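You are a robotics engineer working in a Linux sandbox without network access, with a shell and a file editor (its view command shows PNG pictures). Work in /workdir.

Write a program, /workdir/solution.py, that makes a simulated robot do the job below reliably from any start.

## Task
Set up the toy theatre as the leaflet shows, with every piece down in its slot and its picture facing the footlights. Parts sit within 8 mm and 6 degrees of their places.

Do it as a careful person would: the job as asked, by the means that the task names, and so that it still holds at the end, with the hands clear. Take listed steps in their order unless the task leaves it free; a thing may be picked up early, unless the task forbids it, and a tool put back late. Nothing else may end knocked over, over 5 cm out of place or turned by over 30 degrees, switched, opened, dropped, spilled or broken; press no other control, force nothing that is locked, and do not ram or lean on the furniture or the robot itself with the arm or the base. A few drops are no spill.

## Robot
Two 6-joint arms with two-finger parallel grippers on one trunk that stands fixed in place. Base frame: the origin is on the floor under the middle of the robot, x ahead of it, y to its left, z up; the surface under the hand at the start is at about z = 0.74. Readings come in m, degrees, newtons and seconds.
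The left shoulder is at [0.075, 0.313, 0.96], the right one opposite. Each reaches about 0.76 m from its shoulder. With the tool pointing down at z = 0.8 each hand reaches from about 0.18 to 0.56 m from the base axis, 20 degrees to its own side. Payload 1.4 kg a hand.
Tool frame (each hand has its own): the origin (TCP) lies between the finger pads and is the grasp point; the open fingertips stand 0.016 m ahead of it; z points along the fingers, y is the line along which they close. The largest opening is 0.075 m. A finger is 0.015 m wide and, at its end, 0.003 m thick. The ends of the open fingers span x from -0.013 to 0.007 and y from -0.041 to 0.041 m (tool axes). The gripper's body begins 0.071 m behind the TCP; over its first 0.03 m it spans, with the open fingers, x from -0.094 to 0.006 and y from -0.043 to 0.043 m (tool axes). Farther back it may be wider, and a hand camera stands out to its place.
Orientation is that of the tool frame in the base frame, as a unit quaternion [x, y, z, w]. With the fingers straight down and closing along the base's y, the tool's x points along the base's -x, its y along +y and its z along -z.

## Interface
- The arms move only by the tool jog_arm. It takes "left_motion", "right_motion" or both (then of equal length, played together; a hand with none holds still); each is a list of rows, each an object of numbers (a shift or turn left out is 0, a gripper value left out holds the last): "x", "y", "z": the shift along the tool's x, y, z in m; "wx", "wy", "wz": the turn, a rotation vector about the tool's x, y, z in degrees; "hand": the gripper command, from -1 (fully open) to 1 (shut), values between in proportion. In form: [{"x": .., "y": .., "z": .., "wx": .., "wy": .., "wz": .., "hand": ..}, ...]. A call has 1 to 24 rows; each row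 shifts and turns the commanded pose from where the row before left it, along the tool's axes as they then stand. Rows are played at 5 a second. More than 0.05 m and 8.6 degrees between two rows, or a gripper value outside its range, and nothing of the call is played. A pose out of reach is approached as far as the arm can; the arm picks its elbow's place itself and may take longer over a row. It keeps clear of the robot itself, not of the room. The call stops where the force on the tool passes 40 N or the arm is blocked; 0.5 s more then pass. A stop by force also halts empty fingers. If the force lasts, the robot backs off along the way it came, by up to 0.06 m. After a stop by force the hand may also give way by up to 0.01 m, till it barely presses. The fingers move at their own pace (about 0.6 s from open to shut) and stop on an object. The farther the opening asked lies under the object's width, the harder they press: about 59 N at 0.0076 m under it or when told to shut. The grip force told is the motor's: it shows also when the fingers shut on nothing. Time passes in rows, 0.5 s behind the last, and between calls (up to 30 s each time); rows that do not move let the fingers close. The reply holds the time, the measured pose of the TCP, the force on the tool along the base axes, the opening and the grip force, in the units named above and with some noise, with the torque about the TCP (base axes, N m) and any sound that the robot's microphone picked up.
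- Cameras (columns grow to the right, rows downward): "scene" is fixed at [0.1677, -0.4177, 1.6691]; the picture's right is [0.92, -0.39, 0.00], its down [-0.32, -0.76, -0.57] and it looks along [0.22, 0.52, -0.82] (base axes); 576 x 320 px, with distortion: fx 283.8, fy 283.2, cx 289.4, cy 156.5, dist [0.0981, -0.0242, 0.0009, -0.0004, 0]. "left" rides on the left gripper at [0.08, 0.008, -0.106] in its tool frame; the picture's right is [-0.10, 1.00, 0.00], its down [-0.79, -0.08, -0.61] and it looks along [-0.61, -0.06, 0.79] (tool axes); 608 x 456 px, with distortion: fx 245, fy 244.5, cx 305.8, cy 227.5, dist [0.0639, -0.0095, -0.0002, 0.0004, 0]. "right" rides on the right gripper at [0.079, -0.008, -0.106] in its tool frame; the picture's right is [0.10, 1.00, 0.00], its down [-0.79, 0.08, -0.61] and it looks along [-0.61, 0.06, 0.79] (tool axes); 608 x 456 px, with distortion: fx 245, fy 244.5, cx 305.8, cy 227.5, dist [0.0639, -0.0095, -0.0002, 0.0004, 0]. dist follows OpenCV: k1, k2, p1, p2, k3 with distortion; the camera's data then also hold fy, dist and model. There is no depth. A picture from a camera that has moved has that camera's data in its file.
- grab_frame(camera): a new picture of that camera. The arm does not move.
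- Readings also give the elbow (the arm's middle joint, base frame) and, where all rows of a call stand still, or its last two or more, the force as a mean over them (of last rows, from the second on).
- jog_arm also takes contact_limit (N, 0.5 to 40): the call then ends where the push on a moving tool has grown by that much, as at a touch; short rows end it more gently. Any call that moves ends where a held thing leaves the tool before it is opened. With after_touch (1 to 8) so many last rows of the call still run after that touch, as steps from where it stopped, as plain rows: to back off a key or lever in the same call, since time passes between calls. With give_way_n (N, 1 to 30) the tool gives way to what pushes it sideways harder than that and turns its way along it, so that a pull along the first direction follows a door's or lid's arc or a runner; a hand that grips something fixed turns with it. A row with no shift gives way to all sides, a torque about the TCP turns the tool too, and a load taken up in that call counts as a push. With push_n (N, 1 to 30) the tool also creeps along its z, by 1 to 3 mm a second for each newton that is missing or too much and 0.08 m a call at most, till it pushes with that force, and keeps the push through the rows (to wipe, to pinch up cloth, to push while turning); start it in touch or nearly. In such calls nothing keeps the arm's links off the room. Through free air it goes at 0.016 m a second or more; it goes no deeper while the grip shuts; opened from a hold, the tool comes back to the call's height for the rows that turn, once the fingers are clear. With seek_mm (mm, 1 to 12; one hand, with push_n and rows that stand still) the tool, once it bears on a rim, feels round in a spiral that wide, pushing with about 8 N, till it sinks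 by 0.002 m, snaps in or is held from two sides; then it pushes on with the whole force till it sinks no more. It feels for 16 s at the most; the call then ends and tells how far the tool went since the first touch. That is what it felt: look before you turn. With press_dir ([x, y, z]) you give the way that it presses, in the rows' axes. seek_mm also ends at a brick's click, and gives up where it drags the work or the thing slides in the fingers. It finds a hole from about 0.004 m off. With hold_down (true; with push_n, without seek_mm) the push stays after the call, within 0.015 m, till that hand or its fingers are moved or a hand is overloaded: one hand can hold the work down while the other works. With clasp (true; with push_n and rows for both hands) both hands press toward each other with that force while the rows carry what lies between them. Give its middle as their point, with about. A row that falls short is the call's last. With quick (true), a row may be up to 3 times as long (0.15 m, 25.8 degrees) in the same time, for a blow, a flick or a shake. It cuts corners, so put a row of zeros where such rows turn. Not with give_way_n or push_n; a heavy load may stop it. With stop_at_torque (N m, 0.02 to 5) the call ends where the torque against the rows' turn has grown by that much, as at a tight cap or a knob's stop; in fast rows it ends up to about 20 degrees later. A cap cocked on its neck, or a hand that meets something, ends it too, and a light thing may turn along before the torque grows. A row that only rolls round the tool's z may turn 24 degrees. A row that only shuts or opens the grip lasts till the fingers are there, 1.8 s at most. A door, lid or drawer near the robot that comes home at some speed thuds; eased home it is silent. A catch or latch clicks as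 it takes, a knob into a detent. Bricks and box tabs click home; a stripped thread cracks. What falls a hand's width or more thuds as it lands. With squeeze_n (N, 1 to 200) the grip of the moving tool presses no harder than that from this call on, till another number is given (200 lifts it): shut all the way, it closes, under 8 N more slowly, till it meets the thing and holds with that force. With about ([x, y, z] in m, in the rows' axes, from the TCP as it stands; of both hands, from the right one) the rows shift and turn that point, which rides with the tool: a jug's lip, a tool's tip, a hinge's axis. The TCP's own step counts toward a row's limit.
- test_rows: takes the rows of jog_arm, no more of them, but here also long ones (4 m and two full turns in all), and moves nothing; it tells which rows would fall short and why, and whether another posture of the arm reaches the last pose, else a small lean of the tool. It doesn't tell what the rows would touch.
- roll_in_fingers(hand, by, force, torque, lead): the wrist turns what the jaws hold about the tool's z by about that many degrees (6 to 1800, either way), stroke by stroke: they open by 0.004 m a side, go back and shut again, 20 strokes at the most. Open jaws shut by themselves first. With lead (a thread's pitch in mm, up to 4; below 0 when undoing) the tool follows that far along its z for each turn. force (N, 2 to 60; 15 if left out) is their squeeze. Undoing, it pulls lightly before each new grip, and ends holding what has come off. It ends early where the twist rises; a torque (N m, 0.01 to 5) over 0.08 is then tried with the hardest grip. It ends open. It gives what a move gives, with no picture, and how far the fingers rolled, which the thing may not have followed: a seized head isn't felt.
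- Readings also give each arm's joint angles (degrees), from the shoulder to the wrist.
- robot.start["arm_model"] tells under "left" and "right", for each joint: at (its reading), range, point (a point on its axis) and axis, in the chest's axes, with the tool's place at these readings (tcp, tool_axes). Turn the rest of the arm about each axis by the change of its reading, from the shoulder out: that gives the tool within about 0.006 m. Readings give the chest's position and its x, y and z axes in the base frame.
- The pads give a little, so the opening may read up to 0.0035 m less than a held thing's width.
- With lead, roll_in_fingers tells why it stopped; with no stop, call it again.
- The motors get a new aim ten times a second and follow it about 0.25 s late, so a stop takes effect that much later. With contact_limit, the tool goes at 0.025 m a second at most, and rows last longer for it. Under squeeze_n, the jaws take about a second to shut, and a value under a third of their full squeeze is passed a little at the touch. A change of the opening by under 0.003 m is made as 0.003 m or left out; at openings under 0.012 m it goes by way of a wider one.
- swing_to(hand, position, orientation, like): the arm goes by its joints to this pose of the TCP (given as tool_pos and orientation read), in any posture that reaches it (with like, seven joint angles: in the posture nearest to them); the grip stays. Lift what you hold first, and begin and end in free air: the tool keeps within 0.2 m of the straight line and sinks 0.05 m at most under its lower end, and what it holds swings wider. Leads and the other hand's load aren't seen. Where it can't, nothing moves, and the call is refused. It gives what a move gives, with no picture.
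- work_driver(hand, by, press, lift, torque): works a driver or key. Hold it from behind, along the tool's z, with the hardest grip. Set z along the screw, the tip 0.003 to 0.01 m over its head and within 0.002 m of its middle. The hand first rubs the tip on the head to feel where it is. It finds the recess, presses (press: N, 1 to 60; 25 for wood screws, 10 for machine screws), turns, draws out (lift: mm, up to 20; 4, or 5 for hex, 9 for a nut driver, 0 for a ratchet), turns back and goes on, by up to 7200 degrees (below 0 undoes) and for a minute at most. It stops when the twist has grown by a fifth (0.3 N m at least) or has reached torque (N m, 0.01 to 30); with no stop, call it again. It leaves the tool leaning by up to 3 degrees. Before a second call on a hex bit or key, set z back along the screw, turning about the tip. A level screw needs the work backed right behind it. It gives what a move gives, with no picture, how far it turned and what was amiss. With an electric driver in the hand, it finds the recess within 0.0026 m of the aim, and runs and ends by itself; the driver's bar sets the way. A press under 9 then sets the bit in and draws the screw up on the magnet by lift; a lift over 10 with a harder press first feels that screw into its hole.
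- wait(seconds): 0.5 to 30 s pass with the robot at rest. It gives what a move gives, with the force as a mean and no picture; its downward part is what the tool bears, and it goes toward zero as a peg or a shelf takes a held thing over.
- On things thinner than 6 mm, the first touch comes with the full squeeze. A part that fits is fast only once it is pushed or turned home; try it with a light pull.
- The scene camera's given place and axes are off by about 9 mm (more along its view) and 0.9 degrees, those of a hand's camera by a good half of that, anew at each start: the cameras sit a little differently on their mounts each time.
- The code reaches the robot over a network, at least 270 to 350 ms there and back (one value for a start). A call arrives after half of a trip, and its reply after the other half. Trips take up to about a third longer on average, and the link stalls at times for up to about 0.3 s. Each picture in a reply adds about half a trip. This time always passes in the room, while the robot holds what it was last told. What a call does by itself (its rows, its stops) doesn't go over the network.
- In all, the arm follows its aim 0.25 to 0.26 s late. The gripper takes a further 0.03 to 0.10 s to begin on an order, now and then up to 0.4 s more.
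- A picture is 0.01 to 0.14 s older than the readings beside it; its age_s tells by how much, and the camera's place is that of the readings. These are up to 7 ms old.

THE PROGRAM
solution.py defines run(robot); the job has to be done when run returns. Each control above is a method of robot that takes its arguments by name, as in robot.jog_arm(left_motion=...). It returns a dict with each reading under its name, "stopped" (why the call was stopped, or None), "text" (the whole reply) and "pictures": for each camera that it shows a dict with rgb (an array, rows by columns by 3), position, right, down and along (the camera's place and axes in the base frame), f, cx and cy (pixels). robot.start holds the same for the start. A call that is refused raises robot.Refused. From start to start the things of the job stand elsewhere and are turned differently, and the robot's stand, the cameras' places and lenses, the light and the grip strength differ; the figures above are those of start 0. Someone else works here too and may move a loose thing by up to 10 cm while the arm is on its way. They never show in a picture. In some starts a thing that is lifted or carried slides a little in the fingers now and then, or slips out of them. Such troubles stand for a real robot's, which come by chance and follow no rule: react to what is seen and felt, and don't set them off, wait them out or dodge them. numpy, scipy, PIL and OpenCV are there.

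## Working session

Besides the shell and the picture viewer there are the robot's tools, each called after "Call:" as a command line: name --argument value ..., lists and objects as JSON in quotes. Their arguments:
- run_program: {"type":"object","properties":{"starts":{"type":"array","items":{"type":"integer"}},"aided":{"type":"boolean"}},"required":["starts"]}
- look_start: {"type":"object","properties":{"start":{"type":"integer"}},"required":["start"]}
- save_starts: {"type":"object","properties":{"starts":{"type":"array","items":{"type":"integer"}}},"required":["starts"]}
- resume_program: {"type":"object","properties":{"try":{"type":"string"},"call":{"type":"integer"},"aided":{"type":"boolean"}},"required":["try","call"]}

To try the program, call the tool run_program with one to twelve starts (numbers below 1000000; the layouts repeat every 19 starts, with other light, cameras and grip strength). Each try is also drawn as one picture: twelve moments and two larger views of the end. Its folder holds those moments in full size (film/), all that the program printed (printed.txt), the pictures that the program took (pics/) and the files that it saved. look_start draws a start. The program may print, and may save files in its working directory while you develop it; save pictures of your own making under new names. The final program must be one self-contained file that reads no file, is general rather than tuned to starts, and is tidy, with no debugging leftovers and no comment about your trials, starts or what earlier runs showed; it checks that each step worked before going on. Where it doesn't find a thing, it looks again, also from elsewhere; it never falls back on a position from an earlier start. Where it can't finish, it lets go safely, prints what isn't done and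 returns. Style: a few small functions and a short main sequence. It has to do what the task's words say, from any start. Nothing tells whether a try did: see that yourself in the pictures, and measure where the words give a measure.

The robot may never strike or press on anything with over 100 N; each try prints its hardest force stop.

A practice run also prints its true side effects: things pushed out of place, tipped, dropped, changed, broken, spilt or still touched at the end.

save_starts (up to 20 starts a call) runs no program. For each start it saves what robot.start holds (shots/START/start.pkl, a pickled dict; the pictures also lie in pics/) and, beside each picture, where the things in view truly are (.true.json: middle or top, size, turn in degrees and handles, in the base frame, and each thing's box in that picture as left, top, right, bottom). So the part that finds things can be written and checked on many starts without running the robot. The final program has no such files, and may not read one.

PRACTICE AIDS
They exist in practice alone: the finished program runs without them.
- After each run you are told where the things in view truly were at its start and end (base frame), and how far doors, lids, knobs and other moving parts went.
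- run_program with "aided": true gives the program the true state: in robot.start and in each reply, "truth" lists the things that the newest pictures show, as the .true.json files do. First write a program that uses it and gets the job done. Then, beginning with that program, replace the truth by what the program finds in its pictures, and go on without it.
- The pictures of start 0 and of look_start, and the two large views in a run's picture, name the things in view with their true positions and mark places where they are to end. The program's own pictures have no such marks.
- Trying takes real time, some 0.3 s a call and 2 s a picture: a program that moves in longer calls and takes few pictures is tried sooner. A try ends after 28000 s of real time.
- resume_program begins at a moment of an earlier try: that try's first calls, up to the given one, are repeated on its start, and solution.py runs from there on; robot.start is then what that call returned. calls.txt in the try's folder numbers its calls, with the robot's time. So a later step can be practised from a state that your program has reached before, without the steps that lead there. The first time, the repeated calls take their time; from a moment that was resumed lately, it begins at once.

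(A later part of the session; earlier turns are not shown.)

Call:
run_program --starts '[3,17,18,38]'

```text
start 3: the program ran to its end; ended at 1150 s after 440 calls; force stops 0; side effects: none; picture: runs/019_start3/film.png
truly, at the start (base frame, m): theatre stage middle [0.496, 0.095, 0.764], turned -4.0 degrees; blue wave cutout middle [0.528, 0.389, 0.786], turned -88.0 degrees; ship cutout middle [0.397, -0.136, 0.81], turned -85.0 degrees; teal wave cutout middle [0.407, -0.264, 0.775], turned -85.0 degrees; lighthouse cutout middle [0.467, -0.259, 0.829], turned -85.0 degrees; castle cutout middle [0.587, 0.45, 0.826], turned -88.0 degrees; tree cutout middle [0.59, 0.33, 0.834], turned -88.0 degrees; cliff cutout middle [0.457, -0.14, 0.832], turned -85.0 degrees; sky backdrop middle [0.648, 0.392, 0.841], turned -88.0 degrees; theatre arch middle [0.522, -0.194, 0.858], turned -85.0 degrees; brass footlight middle [0.315, 0.301, 0.76], turned 94.0 degrees; brass footlight middle [0.318, -0.291, 0.76], turned -179.0 degrees; scenery holder middle [0.432, -0.202, 0.756], turned -85.0 degrees; scenery holder middle [0.558, 0.389, 0.756], turned -88.0 degrees
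truly, at the end (base frame, m): theatre stage middle [0.496, 0.095, 0.764], turned -4.0 degrees; ship cutout middle [0.504, 0.121, 0.826], turned -4.0 degrees; teal wave cutout middle [0.495, 0.087, 0.791], turned -4.0 degrees; castle cutout middle [0.588, 0.149, 0.842], turned -4.0 degrees; tree cutout middle [0.593, 0.052, 0.85], turned -4.0 degrees; cliff cutout middle [0.394, 0.066, 0.848], turned -4.0 degrees; sky backdrop middle [0.503, 0.191, 0.857], turned -4.0 degrees; theatre arch middle [0.49, 0.02, 0.874], turned -4.0 degrees; brass footlight middle [0.55, -0.009, 0.794], turned 0.0 degrees; scenery holder middle [0.514, 0.417, 0.756], turned -101.0 degrees; scenery holder middle [0.432, -0.202, 0.756], turned -85.0 degrees
[409] arch: no free way for the right arm
[440] The theatre is set up.
calls 441 robot 1150 real 1543 cpu 249

start 17: the program ran to its end; ended at 1014 s after 406 calls; force stops 0; side effects: none; picture: runs/019_start17/film.png
truly, at the start (base frame, m): theatre stage middle [0.475, 0.05, 0.764], turned -90.0 degrees; blue wave cutout middle [0.473, 0.365, 0.786], turned -85.0 degrees; ship cutout middle [0.474, -0.213, 0.81], turned -109.0 degrees; teal wave cutout middle [0.432, -0.334, 0.775], turned -109.0 degrees; lighthouse cutout middle [0.488, -0.354, 0.829], turned -109.0 degrees; castle cutout middle [0.527, 0.43, 0.826], turned -85.0 degrees; tree cutout middle [0.538, 0.31, 0.834], turned -85.0 degrees; cliff cutout middle [0.528, -0.241, 0.832], turned -109.0 degrees; sky backdrop middle [0.593, 0.376, 0.841], turned -85.0 degrees; theatre arch middle [0.565, -0.317, 0.858], turned -109.0 degrees; brass footlight middle [0.292, 0.232, 0.76], turned -174.0 degrees; brass footlight middle [0.324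, -0.07, 0.76], turned -168.0 degrees; scenery holder middle [0.503, 0.367, 0.756], turned -85.0 degrees; scenery holder middle [0.48, -0.288, 0.756], turned -109.0 degrees
truly, at the end (base frame, m): theatre stage middle [0.475, 0.05, 0.764], turned -90.0 degrees; blue wave cutout middle [0.535, 0.051, 0.802], turned -90.0 degrees; ship cutout middle [0.501, 0.044, 0.826], turned -90.0 degrees; teal wave cutout middle [0.467, 0.05, 0.791], turned -90.0 degrees; lighthouse cutout middle [0.535, 0.138, 0.845], turned -90.0 degrees; castle cutout middle [0.535, -0.039, 0.842], turned -90.0 degrees; tree cutout middle [0.439, -0.049, 0.85], turned -90.0 degrees; cliff cutout middle [0.439, 0.15, 0.848], turned -90.0 degrees; sky backdrop middle [0.571, 0.049, 0.857], turned -90.0 degrees; theatre arch middle [0.403, 0.051, 0.874], turned -90.0 degrees; brass footlight middle [0.375, 0.109, 0.794], turned -105.0 degrees; brass footlight middle [0.375, -0.01, 0.794], turned 31.0 degrees; scenery holder middle [0.489, 0.393, 0.756], turned -107.0 degrees; scenery holder middle [0.48, -0.288, 0.756], turned -109.0 degrees
[379] arch: the right holder is not seen where it was
[406] The theatre is set up.
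calls 407 robot 1014 real 1404 cpu 214

start 18: the program ran to its end; ended at 957 s after 369 calls; force stops 0; side effects: none; picture: runs/019_start18/film.png
truly, at the start (base frame, m): theatre stage middle [0.381, 0.095, 0.764], turned -89.0 degrees; blue wave cutout middle [0.303, 0.432, 0.786], turned -91.0 degrees; ship cutout middle [0.404, -0.159, 0.81], turned -79.0 degrees; teal wave cutout middle [0.429, -0.285, 0.775], turned -79.0 degrees; lighthouse cutout middle [0.488, -0.273, 0.829], turned -79.0 degrees; castle cutout middle [0.365, 0.491, 0.826], turned -91.0 degrees; tree cutout middle [0.362, 0.371, 0.834], turned -91.0 degrees; cliff cutout middle [0.464, -0.156, 0.832], turned -79.0 degrees; sky backdrop middle [0.423, 0.429, 0.841], turned -91.0 degrees; theatre arch middle [0.535, -0.203, 0.858], turned -79.0 degrees; brass footlight middle [0.451, 0.3, 0.76], turned -43.0 degrees; brass footlight middle [0.257, -0.087, 0.76], turned 58.0 degrees; scenery holder middle [0.333, 0.432, 0.756], turned -91.0 degrees; scenery holder middle [0.447, -0.22, 0.756], turned -79.0 degrees
truly, at the end (base frame, m): theatre stage middle [0.381, 0.095, 0.764], turned -89.0 degrees; blue wave cutout middle [0.441, 0.096, 0.802], turned -90.0 degrees; ship cutout middle [0.407, 0.089, 0.826], turned -90.0 degrees; teal wave cutout middle [0.373, 0.095, 0.791], turned -89.0 degrees; lighthouse cutout middle [0.44, 0.183, 0.845], turned -89.0 degrees; castle cutout middle [0.442, 0.008, 0.842], turned -90.0 degrees; tree cutout middle [0.347, -0.007, 0.85], turned -89.0 degrees; cliff cutout middle [0.344, 0.193, 0.848], turned -89.0 degrees; sky backdrop middle [0.477, 0.096, 0.857], turned -89.0 degrees; theatre arch middle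 [0.307, 0.093, 0.874], turned -89.0 degrees; brass footlight middle [0.28, 0.154, 0.794], turned 116.0 degrees; scenery holder middle [0.333, 0.432, 0.756], turned -91.0 degrees; scenery holder middle [0.417, -0.23, 0.756], turned -67.0 degrees
[251] lighthouse: no free way for the right arm
[369] The theatre is set up.
calls 370 robot 957 real 1288 cpu 205

start 38: the program ran to its end; ended at 1005 s after 387 calls; force stops 0; side effects: none; picture: runs/019_start38/film.png
truly, at the start (base frame, m): theatre stage middle [0.435, 0.128, 0.764], turned 174.0 degrees; blue wave cutout middle [0.399, 0.505, 0.786], turned -98.0 degrees; ship cutout middle [0.322, -0.114, 0.81], turned -85.0 degrees; teal wave cutout middle [0.332, -0.243, 0.775], turned -85.0 degrees; lighthouse cutout middle [0.392, -0.238, 0.829], turned -85.0 degrees; castle cutout middle [0.466, 0.557, 0.826], turned -98.0 degrees; tree cutout middle [0.451, 0.438, 0.834], turned -98.0 degrees; cliff cutout middle [0.382, -0.118, 0.832], turned -85.0 degrees; sky backdrop middle [0.518, 0.489, 0.841], turned -98.0 degrees; theatre arch middle [0.447, -0.173, 0.858], turned -85.0 degrees; brass footlight middle [0.547, 0.3, 0.76], turned 51.0 degrees; brass footlight middle [0.499, -0.06, 0.76], turned -116.0 degrees; scenery holder middle [0.357, -0.18, 0.756], turned -85.0 degrees; scenery holder middle [0.429, 0.501, 0.756], turned -98.0 degrees
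truly, at the end (base frame, m): theatre stage middle [0.435, 0.128, 0.764], turned 174.0 degrees; blue wave cutout middle [0.43, 0.069, 0.802], turned 174.0 degrees; ship cutout middle [0.427, 0.103, 0.826], turned 174.0 degrees; teal wave cutout middle [0.436, 0.136, 0.791], turned 174.0 degrees; lighthouse cutout middle [0.517, 0.06, 0.845], turned 174.0 degrees; castle cutout middle [0.341, 0.077, 0.842], turned 174.0 degrees; tree cutout middle [0.339, 0.174, 0.85], turned 174.0 degrees; cliff cutout middle [0.539, 0.154, 0.848], turned 174.0 degrees; sky backdrop middle [0.425, 0.033, 0.857], turned 174.0 degrees; theatre arch middle [0.442, 0.197, 0.874], turned 174.0 degrees; brass footlight middle [0.505, 0.222, 0.794], turned 46.0 degrees; brass footlight middle [0.385, 0.233, 0.794], turned -173.0 degrees; scenery holder middle [0.429, 0.501, 0.756], turned -98.0 degrees; scenery holder middle [0.357, -0.18, 0.756], turned -85.0 degrees
[387] The theatre is set up.
calls 388 robot 1004 real 1362 cpu 206
```

View /workdir/runs/019_start3/film.png

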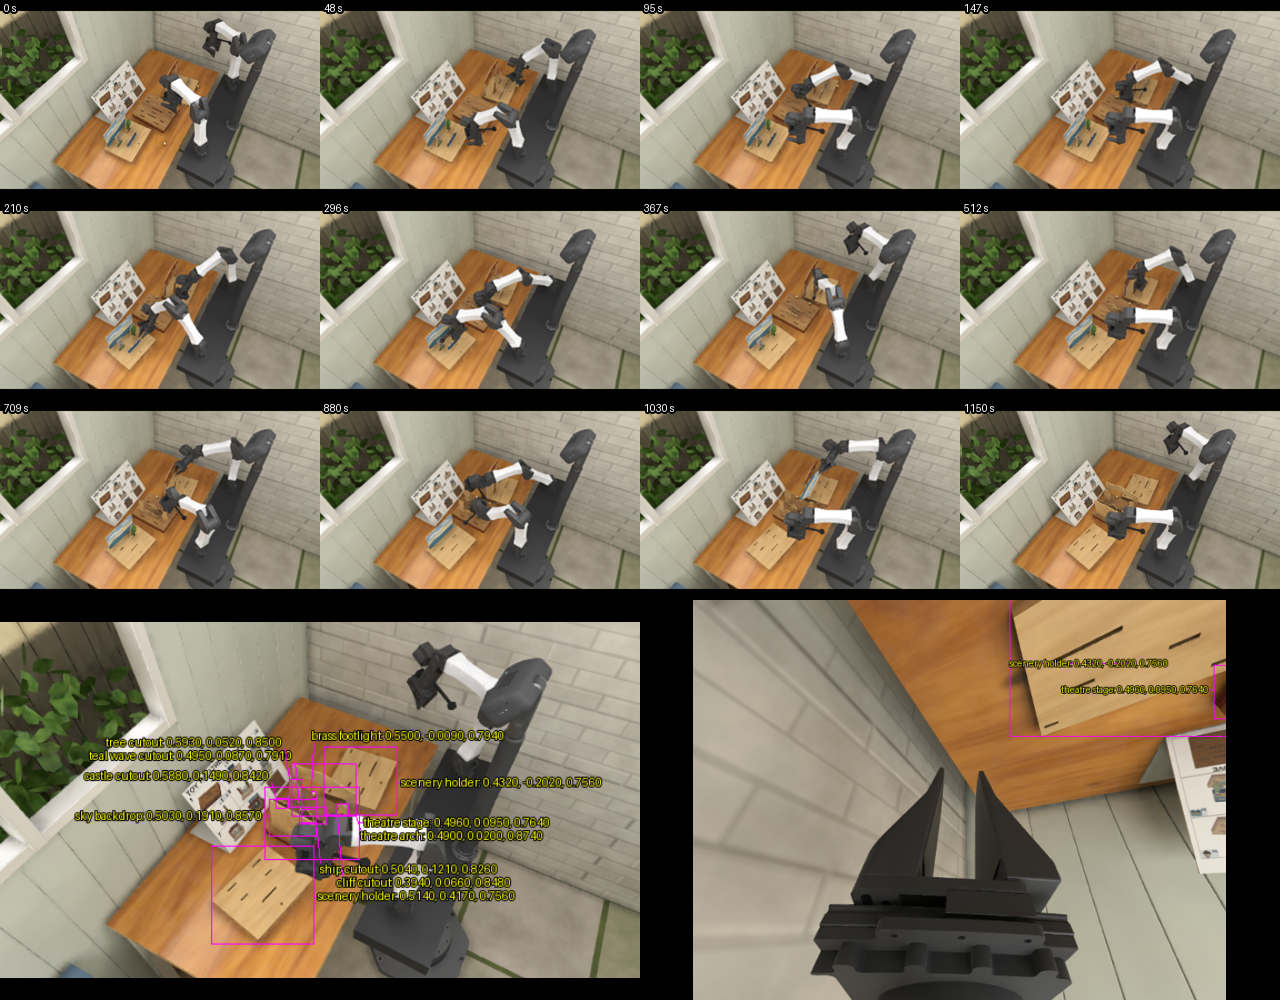

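```bash
cd /workdir && for s in 3 17 18 38; do sort -k2 -n runs/019_start$s/mem.txt | tail -1; done; sort -k2 -n tmp/mon.txt | tail -2; ls runs/019_start3 | grep -v "^v"; ls runs/019_start3/film
```

```text
437 383
406 366
369 369
387 383
04:05:08 1669 2315 383:python3.13 369:python3.13 368:python3.13 365:python3.13 21:python3.13 17:process_api 15:python3.13 
04:04:28 1672 2312 383:python3.13 369:python3.13 368:python3.13 365:python3.13 21:python3.13 17:process_api 15:python3.13 
calls.txt
dev.txt
film
film.png
log.pkl
mem.txt
pics
printed.txt
snaps.pkl
solution.py
00_0s.png
01_48s.png
02_95s.png
03_147s.png
04_210s.png
05_296s.png
06_367s.png
07_512s.png
08_709s.png
09_880s.png
10_1030s.png
11_1150s.png
```

```bash
cd /workdir && wc -l src/* && cat src/90_actions* src/99_main*
```

```text
    73 src/00_head.py
   256 src/10_things.py
   115 src/20_arm.py
   181 src/30_scene.py
   283 src/40_vision.py
   126 src/50_motion.py
   188 src/60_paths.py
   289 src/70_looking.py
   235 src/80_grips.py
    86 src/84_fallen.py
    91 src/85_finding.py
   282 src/90_actions.py
    75 src/99_main.py
  2280 total


# ---------------------------------------------------------------- handling things

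TAPS = [np.sqrt(max(n - 1, 0)) * MM * np.array([np.sin(2.4 * n), np.cos(2.4 * n)]) for n in range(10)]
PRESSES = np.array([(1, 0), (8, 1), (15, 2)]) * MM
IN_HAND = spread([1.2, 0.2, 1.2], [0.3, 1.2, 0.3])


def near(shop, arm, tool):
    """Brings an arm to the open space that is nearest to a tool pose."""
    q = arm.reach(tool)
    if arm.room(q) < 0:
        raise Trouble(f'a place is beyond the {arm.side} arm')
    shop.go(arm, way_out(Space(arm, shop.other(arm) if shop.other(arm).load else None), q)[0][-1])


def grasp(shop, arm, part, index, turn=np.eye(4)):
    """Shuts a hand on a part, and returns the grip as it came out. For a grip by the edges the fingertips feel for the ground."""
    thing, grip, width = shop.things[part.name], turn @ part.grips[index], part.widths[index]
    by_edges = part.by_edges(width)
    arm.set_gap(width + AJAR)
    near(shop, arm, thing.pose() @ grip @ BACK_OFF)
    view = shop.look(arm.side)
    if not shop.holding(thing):
        confirm(shop, view, thing)
    shop.go(arm, arm.reach(thing.pose() @ grip @ BACK_OFF))
    shop.look(arm.side)
    arm.line(thing.pose() @ grip @ rigid((0, 0, 0.007 * by_edges)), 0.005, free=not by_edges)
    arm.set_gap(0)
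    if abs(arm.gap + MM - width) > (7 if by_edges else 2.2) * MM:
        arm.release()
        view = examine(shop, arm, part, thing.pose())
        confirm(shop, view, thing)
        if view.shares.get(thing, 1) < 0.45:
            shop.lose(thing)
        raise Trouble(f'the fingers missed the {part.name}')
    miss = twist_between(thing.pose() @ grip, arm.pose()) * [1, 0, 1, 0, 1, 0]
    return grip @ rigid(miss[:3], miss[3:])


def hold(arm, thing, grip):
    thing.put(arm.link, inverse(grip), spread(0, 2) if thing.shape is LAMP else spread(2, 4) * (arm.gap > 0.01))
    thing.doubt(IN_HAND, arm.pose())
    arm.load, arm.setbacks = thing, 0
    arm.servo.doubt(0.15 * DEG)


def lift(shop, arm, least):
    """Raises a load straight up: by a least height, and by more where there is room, since the arm sags and the load may tilt."""
    poses = np.array([shifted(arm.pose(), UP * (least + more)) for more in np.arange(7) * 0.004])
    free = (arm.room(arm.reach(poses)) > DEG) & (Space(arm, shop.other(arm)).clearance(arm.reach(poses)) > 1.5 * MM)
    goal = poses[np.argmin(np.r_[free[1:], False])]
    for _ in range(2):
        if goal[2, 3] - arm.pose()[2, 3] > 0.005:
            arm.line(goal, 0.005)


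def take(shop, part):
    cost, arm, index = first_grip(shop, part)
    if np.isinf(cost):
        raise Trouble(f'the {part.name} cannot be reached')
    with part.trying(index):
        thing = shop.things[part.name]
        hold(arm, thing, grasp(shop, arm, part, index, best_turn(arm, part, thing.pose(), index)[1]))
        lift(shop, arm, part.depth + 0.008)


def hand_over(shop, giver, part, index):
    thing, taker = giver.load, shop.other(giver)
    turn = part.turns[np.argmin(part.handover_costs(*giver.grip())[:, index])]
    with part.trying(index):
        shop.go(giver, meeting(giver, taker, turn @ part.grips[index], part.widths[index]))
        confirm(shop, examine(shop, taker, part, thing.pose()), thing)
        hold(taker, thing, grasp(shop, taker, part, index, turn))
        giver.release()


def lay_down(shop, arm, part, pose):
    thing = arm.load
    pose = pose @ best_turn(arm, part, pose)[1]
    near(shop, arm, shifted(pose @ inverse(thing.local), UP * 0.015))
    shop.look(arm.side)
    arm.line([shifted(pose @ inverse(thing.local), UP * z) for z in (0.015, MM)], 0.004)
    put_loose(shop.scene, part.name, pose).may_have_slid(3, 6)
    arm.release()


def off_place(part, pose, place):
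    """Where a part's feet are, from their place at the bottom of a slot: how far aside they are, and how high the highest is."""
    offsets = carried(pose, part.feet) - carried(place, part.feet)
    return offsets[:, :2].mean(0), offsets[:, 2].max()


def insert(shop, arm, part, board, place):
    """Lowers a held part lightly into a slot. Where it meets the rim, it is lifted and tried again, each time a little farther aside.

    Once it has found the slot's mouth, it is pressed home from there.
    """
    def tool(height, aside=(0, 0)):
        return board.pose() @ rigid((*aside, height)) @ place @ turn @ inverse(thing.local)

    def offset():
        return off_place(part, inverse(board.pose()) @ thing.pose(), place)

    thing, watcher, hover = arm.load, shop.watcher(arm), part.depth + 0.012
    turn = best_turn(arm, part, board.pose() @ place)[1]
    near(shop, arm, tool(hover))
    view = shop.look(arm.side)
    if watcher is not arm:
        view = examine(shop, watcher, part, tool(part.depth) @ thing.local, arm.reach(tool(part.depth)))
        confirm(shop, view, thing)
    confirm(shop, view, board)
    if np.isinf(working_strain(arm, part, tool(0), arm.gap + MM, LEEWAY)):
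        raise Trouble(f'the {part.name} has shifted in the fingers')
    shop.go(arm, arm.reach(tool(hover)))
    for aside in TAPS:
        shop.look(arm.side)
        arm.line(tool(part.depth + 0.005, aside), 0.003)
        confirm(shop, shop.look(watcher.side), board)
        arm.line([tool(part.depth + 0.002, aside), tool(part.depth - 0.01, aside)], 0.003, free=False)
        for lead, wiggle in PRESSES:
            shop.look(watcher.side)
            mouth, height = offset()
            if height > part.depth - 0.0016:
                break
            arm.line([tool(z, mouth + wiggle * way) for z, way in zip(np.linspace(height, -lead, len(RING)), RING)], free=False)
            if offset()[1] < 0.004:
                thing.put(board, place, IN_SLOT)
                arm.release()
                return check_slot(shop, part, board, place)
        arm.line(shifted(arm.pose(), UP * (hover - offset()[1])), 0.004)
    arm.setbacks += 1
    raise Trouble(f'the {part.name} does not go into its slot')


def sits_in(shop, part, board, place):
    """Tells whether a part, as last seen, is down in a slot; if so, it goes with that board from now on."""
    thing = shop.things[part.name]
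    local = inverse(board.pose()) @ thing.pose()
    if off_place(part, local, place)[1] > 0.004 or norm(carried(local, part.points) - carried(place, part.points)).max() > 0.008:
        return False
    thing.put(board, shifted(place, [local[0, 3] - place[0, 3], 0, 0]), IN_SLOT)
    return True


def check_slot(shop, part, board, place):
    """Measures whether a part has come to rest down in a slot."""
    thing = shop.things[part.name]
    arms = sorted(shop.arms.values(), key=lambda arm: -norm(arm.pose()[:3, 3] - thing.pose()[:3, 3]))
    for attempt, arm in enumerate(arms[:1] + arms[::-1]):
        thing.put(board, place, spread([2, 4, 1], 1.5))
        view = examine(shop, arm, part, thing.pose()) if attempt else shop.look(arm.side)
        confirm(shop, view, board)
        if view.shares.get(thing, 0) > 0.65:
            if sits_in(shop, part, board, place):
                return
            raise Trouble(f'the {part.name} is not down in its slot')
    shop.lose(thing)
    raise Trouble(f'the {part.name} is not seen in its slot')


def carry_on(shop, arm, part):
    """Seats a held part, or else changes the grip in the cheapest way. Tells whether the part is seated."""
    stage = shop.things['stage']
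    direct = best_turn(arm, part, stage.pose() @ part.seat)[0] + 2 * HANDOVER * arm.setbacks
    options = [(direct, insert, (stage, part.seat))]
    if direct > REGRIP + 3:
        onward, from_rests = detours(shop, part)
        for (board, place), cost in from_rests:
            cost += best_turn(arm, part, pose_on(board, place))[0] + HANDOVER * arm.setbacks
            options.append((cost, insert, (board, place)) if board else (cost, lay_down, (place,)))
        costs = part.handover_costs(*arm.grip()).min(0) + part.faults + onward[list(SIDES).index(shop.other(arm).side)]
        options.append((costs.min(), hand_over, (np.argmin(costs),)))
    cost, action, arguments = best = min(options, key=lambda option: option[0])
    if np.isinf(cost):
        raise Trouble(f'the {part.name} cannot be brought to its slot')
    action(shop, arm, part, *arguments)
    return best is options[0]


def put_aside(shop, arm, part):
    """Leaves a held part on a free spot of the table, as low down as the grip allows."""
    poses = random_poses((0.2, -0.55, 0), (0.55, 0.55, 0), 5000)
    poses = poses[shop.table.beyond(poses[:, :3, :3] @ part.shape.middle + poses[:, :3, 3]) < -0.06]
    poses[:, 2, 3] = TABLE_Z + (LAMP.RADIUS if part.is_lamp else 0.003) - (poses[:, 2, :3] @ part.points.T).min(1)
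    heights = poses[:, 2, 3] + poses[:, 2, :3] @ part.points.mean(0)
    costs = strain(Space(arm), shifted(poses @ inverse(arm.load.local), UP * 0.006)[None]) + 100 * heights
    if np.isinf(costs.min()):
        raise Trouble(f'there is no room for the {part.name}')
    lay_down(shop, arm, part, poses[np.argmin(costs)])


# ---------------------------------------------------------------- bringing a board within reach

SLIDE_LIMIT, TURN_LIMIT = 0.042, 22


def awkwardness(shop, board, parts, enough=np.inf):
    """How far it goes beyond an easy reach to take the parts from a board or from beside it, or to seat them on it, each in its turn."""
    before, stage, total = shop.scene.state(), shop.things['stage'], 0
    for part in parts:
        thing = shop.things[part.name]
        if (board in (stage, thing.parent) or thing.parent is None) and total < enough:
            costs = costs_at(shop, part, stage.pose() @ part.seat if board is stage else thing.pose()) + part.faults - part.faults.min()
            total += np.clip(costs.min() - 3.5, 0, 15)
        thing.parent, thing.local = stage, part.seat
    shop.scene.restore(before)
    return total


def slides_freely(shop, board, goal):
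    moving, way = shop.scene.with_riders(board), twist_between(board.pose(), goal)
    points = np.vstack([board.shape.edges(None)[0][::5]] + [carried(thing.local, thing.shape.balls()[0]) for thing in moving[1:]])
    gaps = [gap_around(shop, carried(board.pose() @ rigid(way[:3] * t, way[3:] * t), points), moving) for t in np.linspace(0, 1, 4)]
    return min(gaps) > min(gaps[0] - MM, 0.01)


def best_handle(shop, board, goal, parts):
    """The cost of sliding a board by a cutout that stands in it, with the arm, that part and the index of the grip.

    The pinch bears little torque, so the grip should lie on the line along which the table's friction acts.
    """
    start, way, options = board.pose(), twist_between(board.pose(), goal), [(np.inf,)]
    pull = np.r_[way[:2], 0.15 ** 2 * way[5]] / np.hypot(norm(way[:2]), 0.15 * way[5])
    for part, arm in product(parts, shop.arms.values()):
        thing = shop.things.get(part.name)
        if thing and thing.parent is board and not part.is_lamp:
            x, y, height = (thing.local @ part.grips)[:, :3, 3].T
            costs = np.where(part.widths < 0.01, part.faults / 3, np.inf) + 60 * np.abs(pull[2] - x * pull[1] + y * pull[0]) + 40 * height
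            for board.local in (goal, start):
                tools = thing.pose() @ part.grips
                costs += strain(Space(arm, None, 0.005 + AJAR, without=thing), np.array([tools, tools @ BACK_OFF]))
            options.append((costs.min(), arm, part, np.argmin(costs)))
    return min(options, key=lambda option: option[0])


def better_place(shop, board, parts, left):
    """A place close to a board's own from which its parts are easier to reach, and the handle to slide it by; or None."""
    start, home, best = board.pose(), shop.homes[board.name], None
    least = awkwardness(shop, board, left)
    shifts = [np.zeros(3)] + [size * SLIDE_LIMIT * np.array([-np.cos(a), np.sin(a), 0]) for size in (0.5, 1) for a in np.arange(-2, 3) * 35 * DEG]
    for shift, turn in product(shifts if least > 2 else [], np.array([0, -0.5, 0.5, -1, 1]) * TURN_LIMIT * DEG):
        goal = shifted(home @ rigid(turn=(0, 0, turn)), shift)
        if norm(twist_between(start, goal) * [1, 1, 0, 0, 0, 0.15]) > 0.01 and slides_freely(shop, board, goal):
            board.local = goal
            cost = 1 + awkwardness(shop, board, left, least)
            board.local = start
            handle = best_handle(shop, board, goal, parts) if cost < least else (np.inf,)
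            if cost + handle[0] / 4 < least:
                least, best = cost + handle[0] / 4, (goal, *handle[1:])
    return best


def slide(shop, board, goal, arm, part, index):
    """Slides a board over the table. The soft arm lags behind its aim, so the aim is carried on by what is still missing."""
    with part.trying(index):
        grasp(shop, arm, part, index)
    held, lead = inverse(board.pose()) @ arm.pose(), np.eye(4)
    try:
        for _ in range(3):
            arm.line(goal @ lead @ held, 0.003, free=False)
            x, y, _, _, _, turn = twist_between(board.pose(), arm.pose() @ inverse(held))
            board.local = board.local @ rigid((x, y, 0), (0, 0, turn))
            board.may_have_slid(6, 3)
            confirm(shop, shop.look(arm.side), board)
            x, y, _, _, _, turn = twist_between(board.pose(), goal)
            if np.hypot(x, y) < 0.004 and abs(turn) < 2.5 * DEG:
                break
            lead = lead @ rigid(0.7 * np.clip([x, y, 0], -0.015, 0.015), (0, 0, 0.7 * np.clip(turn, -8 * DEG, 8 * DEG)))
    finally:
        arm.line(arm.pose(), free=False)
        arm.release()
        board.may_have_slid(2, 1)
    shop.look(arm.side)


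def bring_within_reach(shop, parts, left):
    for name in ('stage', *HOLDERS):
        plan = better_place(shop, shop.things[name], parts, left)
        if plan:
            slide(shop, shop.things[name], *plan)


# ---------------------------------------------------------------- the job

def share_out_sockets(shop, lamps):
    """Gives each footlight the socket that makes the two easiest to seat."""
    def effort(places):
        for lamp, place in zip(lamps, places):
            lamp.seat = standing(*place)
        return sum(min(first_grip(shop, lamp)[0], 100) for lamp in lamps)

    effort(min(permutations(LAMP_SEATS), key=effort))


def advance(shop, parts, left):
    """Takes the next step with the first of the parts that are left. Tells whether that part is now seated."""
    part = left[0]
    for name in shop.homes:
        shop.things[name].may_have_slid(0.7, 0.2)
    find_boards(shop)
    for missing in parts:
        if missing.name not in shop.things:
            (find_lamp if missing.is_lamp else find_cutout)(shop, missing)
            any(sits_in(shop, missing, *slot) for slot in free_slots(shop, missing))
    arm = shop.holding(shop.things[part.name])
    if arm:
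        return carry_on(shop, arm, part)
    if sits_in(shop, part, shop.things['stage'], part.seat):
        check_slot(shop, part, shop.things['stage'], part.seat)
        return True
    if part is parts[0]:
        share_out_sockets(shop, parts[:2])
    if shop.things[part.name].parent and not part.is_lamp:
        bring_within_reach(shop, parts, left)
    elif np.isinf(first_grip(shop, part)[0]):
        bring_within_reach(shop, parts, [part])
    take(shop, part)
    return False


def install(shop, parts, left):
    """Works on the first of the parts that are left until it is seated. Tells whether that came about."""
    for _ in range(20):
        try:
            if advance(shop, parts, left):
                return True
        except Trouble as trouble:
            print(f'{left[0].name}: {trouble}')
            shop.recover()
    return False


def finish(shop, left):
    """Lays down what a hand still holds, and takes both hands away."""
    for arm in shop.arms.values():
        try:
            if arm.load:
                put_aside(shop, arm, left[0])
            shop.rest(arm)
        except Trouble as trouble:
            print(f'The {arm.side} hand could not be cleared: {trouble}')


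def run(robot):
    shop = Workshop(robot)
    parts = [Part(name, place) for name, place in zip(LAMPS, LAMP_SEATS)] + [Part(name, piece.seat) for name, piece in CUTOUTS.items()]
    left = list(parts)
    for camera in ('scene', 'left', 'right'):
        shop.look(camera, robot.start['pictures'][camera])
    with suppress(Trouble):
        survey(shop)
    while left and install(shop, parts, left):
        left.pop(0)
    finish(shop, left)
    print('Not done: ' + ', '.join(part.name for part in left) if left else 'The theatre is set up.')
```

```bash
cd /workdir && cat src/70_looking* src/85_finding*
```

```text
# ---------------------------------------------------------------- looking

IN_SLOT = spread([0.5, 0.3, 0.3], [0.8, 0.3, 0.4])
LEVEL = spread(0.3, 0.05)
LIKELY = {'stage': (0.43, 0.05, np.arange(0, 360, 20)), 'left holder': (0.42, 0.39, np.arange(-130, -49, 20)),
          'right holder': (0.42, -0.3, np.arange(-130, -49, 20)), 'leaflet': (0.66, 0.03, [-105, -90, -75])}
NUDGES = sliding(0, 0), sliding(8, 4)
SLIPS = [spread([shift, 0, shift], [0, turn, 0]) for shift, turn in ((0.7, 0.8), (4, 6), (8, 18))]
BULB_HEIGHTS = {TABLE_Z: LAMP.PEG + LAMP.BULB, **{TABLE_Z - BOARDS[name].back: LAMP.BULB for name in ('stage', *HOLDERS)}}
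BARE = UNPAINTED + [INK['oak_side'], INK['hole']]


def calibrate_mount(arm, view):
    """Finds where a hand's camera sits from where it sees the open fingers."""
    outlines = finger_outlines(arm.gap)
    lines = along_lines(np.vstack([x[:-1] for x in outlines]), np.vstack([x[1:] for x in outlines]), 0.7 * MM)
    fingers = SimpleNamespace(shape=SimpleNamespace(edges=lambda eye: lines), pose=arm.link.pose, twists=arm.link.twists)
    fit = best_fit(view, [fingers], count=3, kind=FingerEdges)
    if fit and fit.share > 0.5:
        arm.scene.accept(fit.error, fit.covariance)
    return bool(fit and fit.share > 0.5)


def put_loose(scene, name, pose):
    """Puts a thing at a pose of its own. A holder that is new comes with its pieces."""
    new = name not in scene.things
    thing = scene.place(name, SHAPES[name], None, pose, LEVEL)
    for piece_name, piece in CUTOUTS.items():
        if new and piece.stock[0] == name:
            scene.place(piece_name, piece.shape, thing, standing(*piece.stock[1:]), IN_SLOT)
    return thing


def search(view, name, poses, deviation, least, tries=5000):
    """Searches a view for a loose thing around each of some poses. Keeps the result only if it is convincing."""
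    scene = view.frame.scene
    before, best = scene.state(), None
    for pose in poses:
        thing = put_loose(scene, name, pose)
        thing.doubt(deviation, rigid(carried(pose, thing.shape.middle)))
        fit = best_fit(view, scene.with_riders(thing), tries, count=2)
        if fit and (best is None or fit.merit > best[0].merit):
            best = fit, pose
    found = best is not None and best[0].share > 0.68 and best[0].merit > least
    if found:
        put_loose(scene, name, best[1])
        view.accept(best[0])
    else:
        scene.restore(before)
    return found


def search_board(view, name):
    """Searches for a board around where it was last seen, or where such boards stand."""
    board = view.frame.scene.things.get(name)
    if board:
        (x, y, _), right = board.pose()[:3, 3], board.pose()[:3, 0]
        turns = np.arctan2(right[1], right[0]) / DEG + np.arange(-30, 31, 15)
    else:
        x, y, turns = LIKELY[name]
    return search(view, name, [board_pose(name, x, y, turn * DEG) for turn in turns], sliding(65, 7), 22 if name == 'leaflet' else 36)


def ground_level(scene, points):
    """The height of the table, or of the board, under each point."""
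    level = np.full(points.shape[:-1], TABLE_Z)
    for board in (scene.things[name] for name in ('stage', *HOLDERS) if name in scene.things):
        over = (np.abs(carried(inverse(board.pose()), points)[..., :2]) < board.shape.high[:2]).all(-1)
        level[over] = TABLE_Z - board.shape.back
    return level


def on_level(eye, rays, z):
    return eye + rays * ((z - eye[2]) / np.minimum(rays[..., 2], -1e-6))[..., None]


def over_ground(scene, points, height):
    return np.c_[points[:, :2], ground_level(scene, points) + height]


def pale_blobs(view):
    """Pale blobs where bare wood should show. For each radius in pixels: their spots, contrasts and the depths of that wood."""
    pale = view.tones @ np.float32([0.25, -1, -0.35])
    for radius in (2.2, 3.2, 4.7, 7, 10):
        core = cv2.GaussianBlur(pale, (0, 0), 0.4 * radius)
        blob = core - cv2.GaussianBlur(pale, (0, 0), 1.5 * radius)
        spots = np.argwhere((blob > 0.06) & (blob == cv2.dilate(blob, np.ones((5, 5)))) & (view.clear > 0))[:, ::-1].astype(float)
        if len(spots):
            around = spots[:, None] + 2.1 * radius * RING
            contrast = pick(core, spots)[:, 0] - np.percentile(pick(core, around), 75, axis=1)
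            depth, inks = view.frame.scene.cast(view.frame.pose()[:3, 3], view.rays(np.concatenate([spots[:, None], around], 1)))
            bare = np.isin(inks, BARE).reshape(len(spots), -1)
            good = bare[:, 0] & (bare.mean(1) > 0.6) & view.shows(around).all(1) & (contrast > 0.13)
            yield radius, spots[good], contrast[good], depth.reshape(bare.shape)[good, 0]


def bulbs(view):
    """What may be bulbs in a view, the plainest first: their contrast, and their place if the footlight stands upright."""
    camera, found = view.frame.pose(), []
    for (radius, spots, contrast, behind), (level, height) in product(pale_blobs(view), BULB_HEIGHTS.items()):
        places = on_level(camera[:3, 3], view.rays(spots), level + height)
        depth = carried(inverse(camera), places)[:, 2].clip(0.01)
        size = view.focal[0] * LAMP.BULB_RADIUS / depth / radius
        good = (size > 0.7) & (size < 1.55) & (depth < behind) & (ground_level(view.frame.scene, places) >= level)
        found += zip(contrast[good], places[good])
    return sorted(found, key=lambda pair: -pair[0])


def search_lamp(view, name, places):
    """Fits a footlight, standing or lying, to one of the bulbs that a view shows."""
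    eye, poses = view.frame.pose()[:3, 3], []
    for place in places:
        level = min(BULB_HEIGHTS, key=lambda level: abs(level + BULB_HEIGHTS[level] - place[2]))
        lying = on_level(eye, place - eye, level + LAMP.RADIUS)
        poses += [rigid(place, (np.pi / 2, 0, 0))] + [rigid(lying, (0, 0, turn * DEG)) for turn in range(0, 360, 20)]
    return search(view, name, [pose @ rigid((0, -LAMP.BULB, 0)) for pose in poses], sliding(3, 8), 8.5, 400)


def viewpoint(space, points, facings, distance):
    """How well a hand's camera can see the points, from one of the ways they face, and the free posture from which it does."""
    def worth(cameras):
        offsets = points - cameras[:, None, :3, 3]
        local = offsets @ cameras[:, :3, :3]
        flat = local[..., :2] / np.maximum(local[..., 2:], 0.001)
        inside = np.clip(8 * np.minimum(0.95 - np.abs(flat[..., 0]), 0.33 - np.abs(flat[..., 1] + 0.5)), 0, 1)
        square = (np.clip(-unit(offsets) @ unit(facings).T, 0, 0.75) / 0.75 * norm(facings)).max(-1)
        return inside * square * np.minimum(distance / norm(offsets), 1), offsets

    arm, facings, count = space.arm, np.atleast_2d(facings), 30000
    back = unit(facings[RNG.integers(len(facings), size=count)] + 0.7 * RNG.standard_normal((count, 3)) + 0.4 * UP)
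    aims = points.mean(0) + (points[RNG.integers(len(points), size=count)] - points.mean(0)) * RNG.uniform(size=(count, 1))
    right = unit(np.cross(back, RNG.standard_normal((count, 3))))
    cameras = np.tile(np.eye(4), (count, 1, 1))
    cameras[:, :3] = np.stack([right, np.cross(right, back), -back, aims + back * distance * RNG.uniform(0.9, 2, (count, 1))], -1)
    postures = np.vstack([arm.q, arm.reach(cameras @ rigid(turn=(-27 * DEG, 0, 0)) @ inverse(arm.camera.local))])
    postures = postures[arm.room(postures) > 6 * DEG][:2500]
    worths, offsets = worth(arm.pose(postures) @ arm.camera.local)
    effort = 1 - 0.12 * norm((postures - arm.q) * LEVERS)
    ranked = np.argsort(-worths.mean(1) * effort)[:1500]
    free = (space.clearance(postures[ranked]) > 1.2 * MARGIN) & (space.balls(postures[ranked])[0][..., 2].min(1) > TABLE_Z + 0.07)
    best = 0, arm.q
    for i in ranked[free]:
        if worths[i].mean() * effort[i] <= best[0]:
            break
        eye, rays = points[0] - offsets[i, 0], offsets[i]
        seen = worths[i] * (arm.scene.cast(eye, rays)[0] > 0.93) * ~behind_balls(eye, rays, *space.screen)
        best = max(best, (seen.mean() * effort[i], postures[i]), key=lambda option: option[0])
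    return best


def behind_balls(eye, rays, centres, radii):
    along = np.clip(rays @ (centres - eye).T / (rays * rays).sum(1)[:, None], 0, 1)
    return (norm(eye + along[..., None] * rays[:, None] - centres) < radii).any(1)


class Workshop:
    """The robot, and all that is known of its surroundings."""

    def __init__(self, robot):
        self.robot, self.scene = robot, Scene()
        self.things, self.table = self.scene.things, self.scene.table
        self.lost, self.homes, self.last_places = set(BOARDS), {}, {}
        self.bulbs, self.visited, self.seen = [], [], np.zeros(len(Table.GRID), bool)
        self.arms = {side: Arm(robot, self.scene, side) for side in SIDES}
        self.mast = Frame(self.scene, None, np.eye(4), np.zeros(6))
        self.overhead = Frame(self.scene, self.mast, np.eye(4), spread([5, 5, 10], 0.6))

    def other(self, arm):
        return next(other for other in self.arms.values() if other is not arm)

    def holding(self, thing):
        return next((arm for arm in self.arms.values() if arm.load is thing), None)

    def watcher(self, arm):
        """The arm whose camera measures this arm's load: a cutout is seen edge on from the hand that holds it."""
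        return arm if arm.load.shape is LAMP else self.other(arm)

    def view(self, camera, picture=None):
        picture = picture or self.robot.grab_frame(camera=camera)['pictures'][camera]
        arm = self.arms.get(camera)
        if arm:
            arm.link.went_to(joint_angles(camera, camera_pose(picture) @ inverse(camera_mount(camera))))
            view = View(picture, arm.camera)
            arm.calibrated = arm.calibrated or (arm.load is None and calibrate_mount(arm, view))
            view.cover_fingers(arm.gap)
        else:
            self.mast.local = camera_pose(picture)
            view = View(picture, self.overhead)
        for other in self.arms.values():
            if other is not arm:
                view.cover(*other.balls())
        return view

    def look(self, camera, picture=None):
        """Takes a picture and learns from it. The view that is returned tells how well each thing matched."""
        view = self.view(camera, picture)
        free = [thing for thing in self.things.values() if thing.parent is None]
        weights = [Edges(view, self.scene.with_riders(thing)).weights.sum() for thing in free]
        for weight, thing in sorted(zip(weights, free), key=lambda pair: (pair[1].name == 'leaflet', -pair[0])):
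            if thing.name == 'leaflet':
                thing.doubt(spread(2, 0.4))
            if weight > 10 and thing.name not in self.lost:
                self.match_loose(view, thing, weight)
        for name in BOARDS:
            if name in self.lost and search_board(view, name):
                self.found(self.things[name])
        for arm in self.arms.values():
            if arm.load and (camera in (self.watcher(arm).side, self.other(arm).side) or camera == arm.side and arm.gap > 0.01):
                self.match_load(view, arm)
        self.table.learn(view)
        if any(name not in self.things for name in LAMPS):
            self.bulbs += bulbs(view)
            self.seen |= view.in_sight(over_ground(self.scene, Table.GRID, 0.012), 0.5)
        return view

    def match_loose(self, view, thing, weight):
        """A board that should be in plain sight and isn't, though no fallen cutout can be hiding it, has been moved."""
        fit = best_match(view, thing, rigid(thing.pose()[:3, 3]), NUDGES[:1 + (weight > 20)], 0.7)
        if fit:
            view.judge(fit, 0.6)
            if thing.name in BOARDS and weight > 70 and fit.share < 0.45 and all(name in self.things for name in CUTOUTS):
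                self.lost.add(thing.name)

    def match_load(self, view, arm):
        fit = best_match(view, arm.load, arm.pose(), SLIPS, 0.8)
        if fit and fit.edges.weights.sum() > (6 if arm.load.shape is LAMP else 25):
            view.judge(fit, 0.55)

    def unseen(self):
        """The free spots that no picture has shown closely enough to find a footlight there."""
        spots = over_ground(self.scene, Table.GRID, 0.012)
        taken = np.any([thing.shape.distance(carried(inverse(thing.pose()), spots)) < 0.012 for thing in self.things.values()], 0)
        return spots[self.table.within_reach() & ~self.seen & ~taken]

    def found(self, board):
        """A board's home is where it was first seen, or where someone else has put it since."""
        self.lost.remove(board.name)
        if board.name not in self.homes or norm(board.pose()[:3, 3] - self.homes[board.name][:3, 3]) > 0.05:
            self.homes[board.name] = board.pose()

    def lose(self, thing):
        if thing.name in BOARDS:
            self.lost.add(thing.name)
        else:
            del self.things[thing.name]
            self.last_places[thing.name] = place = carried(thing.pose(), thing.shape.middle)
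            self.bulbs, self.visited, self.seen[:] = [(0.4, over_ground(self.scene, place[None], LAMP.BULB)[0])], [], False

    def recover(self):
        """After trouble: a hand that is shut on nothing has lost its load."""
        for arm in self.arms.values():
            if arm.load:
                arm.jog([{}], may_stop=True)
                if arm.gap < 2 * MM:
                    self.lose(arm.load)
                    arm.load = None

    def go(self, arm, q):
        """Takes an arm to a posture. The other one, if it is in the way, makes room first."""
        other = self.other(arm)
        if not other.load and gap_between(Space(arm).balls(q[None]), other.balls()) < 1.2 * MARGIN:
            self.rest(other, q)
        try:
            travel(arm, other, q)
        except NoWay:
            if other.load:
                raise
            self.rest(other, q)
            travel(arm, other, q)

    def rest(self, arm, others_goal=None):
        """Parks an arm high up on its own side."""
        other = self.other(arm)
        space = Space(arm, other, also=others_goal)
        options = np.array([[SIDES[arm.side] * swing, lift, 100, 70, 0, 0] for lift in (-12, -25) for swing in (25, 45, 5, -20)]) * DEG
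        travel(arm, other, options[np.argmax(np.minimum(space.clearance(options), 1.5 * MARGIN))])

    def free_arms(self):
        return [arm for arm in self.arms.values() if arm.load is None]

    def watch(self, arms, points, facings, distance, others_goal=None):
        """Takes the hand that can see some points best to where it does, and looks."""
        options = [(*viewpoint(Space(arm, self.other(arm), also=others_goal), points, facings, distance), arm) for arm in arms]
        _, q, arm = max(options, key=lambda option: option[0])
        if np.abs(q - arm.q).max() > DEG:
            travel(arm, self.other(arm), q)
        return self.look(arm.side)


# ---------------------------------------------------------------- finding things

AROUND = unit(np.array([(np.cos(turn), np.sin(turn), 1.1) for turn in np.arange(6) * np.pi / 3]))


def survey(shop):
    """Looks over the table with both hands. The turns of the wrists also show how the arms stand off their readings."""
    for arm in shop.arms.values():
        for swing, roll in SIDES[arm.side] * np.array([(-45, -60), (-10, -80), (15, 30)]):
            shop.go(arm, np.array([swing, -8, 95, 80, 0, roll]) * DEG)
            shop.look(arm.side)
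        shop.rest(arm)


def find_boards(shop):
    """Makes sure that it is known where the stage and the holders stand."""
    for attempt in range(3):
        if shop.lost - {'leaflet'}:
            shop.look('scene')
        for name in sorted(shop.lost - {'leaflet'}):
            if name in shop.lost:
                last = shop.things[name].pose()[:2, 3] if name in shop.things else LIKELY[name][:2]
                shop.watch(shop.free_arms(), np.r_[last, 0.8] + RNG.uniform(-0.15, 0.15, (20, 3)) * [1, 1, 0], AROUND[3 - attempt], 0.35)
    if shop.lost - {'leaflet'}:
        raise Trouble(f'not found: {", ".join(shop.lost)}')


def from_above():
    return UP + RNG.uniform(-0.5, 0.5, 3) * [1, 1, 0]


def find_lamp(shop, part):
    """Takes a close look at whatever may be a bulb, and then at the parts of the table that no picture has shown."""
    def promise(contrast, place):
        return contrast * 0.6 ** sum(norm(place[:2] - other[:2]) < 0.035 for other in shop.visited)

    known = [shop.things[other].pose()[:2, 3] for other in LAMPS if other in shop.things]
    for _ in range(20):
        options = [(promise(contrast, place), place) for contrast, place in shop.bulbs if all(norm(place[:2] - other) > 0.035 for other in known)]
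        worth, place = max(options, key=lambda option: option[0], default=(0, None))
        unseen = shop.unseen()
        if worth > (0.25 if len(unseen) >= 10 else 0.15):
            view = shop.watch(shop.free_arms(), place + np.array([[0, 0, 0], [0, 0, -0.015]]), from_above(), 0.17)
            if search_lamp(view, part.name, [place] + [bulb for _, bulb in bulbs(view) if norm(bulb - place) < 0.06][:4]):
                return
            shop.visited.append(place)
        elif len(unseen):
            shop.watch(shop.free_arms(), RNG.permutation(unseen)[:40], AROUND, 0.35)
            shop.seen |= len(shop.unseen()) >= len(unseen)
        else:
            shop.seen[:] = False
            del shop.visited[::2]
    raise Trouble(f'the {part.name} was not found')


def find_cutout(shop, part):
    """Looks for a lost cutout in the slots close by, then where the pictures so far put it, till one of them shows its edges."""
    for arm in shop.free_arms():
        shop.rest(arm)
    backdrops = [Backdrop(shop.look('scene'))]
    slots = [board.pose() @ place for board, place in free_slots(shop, part)]
    slots = [pose for pose in slots if norm(carried(pose, part.shape.middle) - shop.last_places[part.name]) < 0.11]
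    pose = slots[0] if slots else likely_pose(shop, part, backdrops)
    for _ in range(8):
        facings = [from_above()] if abs(pose[2, 2]) > 0.7 else [pose[:3, 2], -0.6 * pose[:3, 2]]
        view = shop.watch(shop.free_arms(), carried(pose, part.outline), facings, 0.2 + 0.3 * norm(part.shape.high))
        backdrops.append(Backdrop(view))
        pose = likely_pose(shop, part, backdrops)
        if search(view, part.name, [pose] + slots, spread([6, 6, 3], 4), 15):
            return settle(shop.things[part.name])
    raise Trouble(f'the {part.name} was not found')


def examine(shop, arm, part, pose, others_goal=None):
    """Looks closely at a part that is, or will be, at a pose; at its picture if that can be seen."""
    normal = pose[:3, 2]
    facings = unit(AROUND - 0.4 * UP) if part.is_lamp else np.array([normal, -0.6 * normal])
    return shop.watch([arm], carried(pose, part.outline), facings, 0.15 + 0.3 * norm(part.shape.high), others_goal)


def confirm(shop, view, thing):
    """A thing that a view should show, and doesn't, counts as lost. A board that is out of the view is checked from above."""
    root = thing.parent if isinstance(thing.parent, Frame) else thing
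    if shop.holding(root):
        if view.shares.get(root, 1) < 0.55:
            raise Trouble(f'the {root.name} is not seen in the hand')
    elif (shop.look('scene') if root.name in BOARDS and root not in view.shares else view).shares.get(root, root.name not in BOARDS) < 0.6:
        shop.lose(root)
        raise Trouble(f'the {root.name} is not seen where it was')
```

```bash
cd /workdir && grep -n "SLIDE\|better_place\|PRINT\|LOST" runs/019_start3/dev.txt | cut -c1-220 | head -30; n=$(grep -n "SLIDE" runs/019_start3/dev.txt | head -1 | cut -d: -f1); sed -n "$((n-2)),$((n+24))p" runs/019_start3/dev.txt | cut -c1-200
```

```text
86:[67 163s]   better_place  left holder   -> ([509. 416. 772.] left blue wave 57) cpu 10.1
87:[67 163s] SLIDE  left holder [509. 416. 772.] left blue wave 57
437:[409 1068s] PRINT arch: no free way for the right arm
466:[440 1150s] PRINT The theatre is set up.
[67 163s]   off_place teal wave [ -63. -365.  -16.] [ 0. -8.  0.] -> ([ -63.4 -357.3] -0.0157) cpu 0.0
[67 163s]   better_place  left holder   -> ([509. 416. 772.] left blue wave 57) cpu 10.1
[67 163s] SLIDE  left holder [509. 416. 772.] left blue wave 57
[67 163s]   grip [48. 32.  0.] z [-0.64 -0.77  0.  ] y [-0. -0. -1.]
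[67 163s] GRASP  left blue wave 57
[70 182s] look left left ho:0.88 stage:1.00 leaflet:0.96 
[72 185s] look left left ho:0.90 
[73 188s]   line left miss [0.3 1.5 0.4] [ 0.5 -0.   0.4] F [-0.8, -0.1, 1.6]
[74 189s]   got [1.2 0.  1.5 0.  0.  0. ] gap 0.004
[75 195s]   line left miss [12.1 -7.5  2. ] [-2.7 -0.8 -0.3] F [6.7, -3.7, -2.1]
[76 195s] look left left ho:0.77 castle:0.48 
[77 198s]   line left miss [ 15.  -10.9   1.2] [-3.4 -0.8  0.5] F [4.6, -2.8, -2.7]
[78 198s] look left left ho:0.78 castle:0.46 
[79 202s]   line left miss [13.3 -9.6  1.4] [-3.1 -0.9  0.6] F [4.4, -3.6, -1.0]
[80 202s] look left left ho:0.81 
[81 204s]   line left miss [ 2.3 -1.4 -0. ] [-0.7 -0.1  0.3] F [1.6, 1.0, 0.3]
[83 207s]   line left miss [ 0.1 -1.4 -0.5] [ 0.2 -0.1  0.2] F [0.9, 1.0, -2.4]
[84 207s] look left left ho:0.80 blue wa:0.50 
[84 207s] TAKE  teal wave
[84 207s]   first_grip  teal wave -> (7.76 right 148) cpu 0.1
[84 207s]   grip [-64.  24.   0.] z [ 0.34 -0.94  0.  ] y [-0. -0. -1.]
[84 207s] GRASP  right teal wave 148 [0. 0. 0.]
[88 221s] look right right h:0.94 
[90 224s] look right right h:0.90 
[91 227s]   line right miss [-0.2 -0.9  0.1] [-0.2 -0.1 -0.1] F [0.1, -0.1, 1.5]
[92 228s]   got [-0.9  0.   1.3  0.  -0.2  0. ] gap 0.0044
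[92 228s] HOLD right teal wave [-63.  23.   0.]
```

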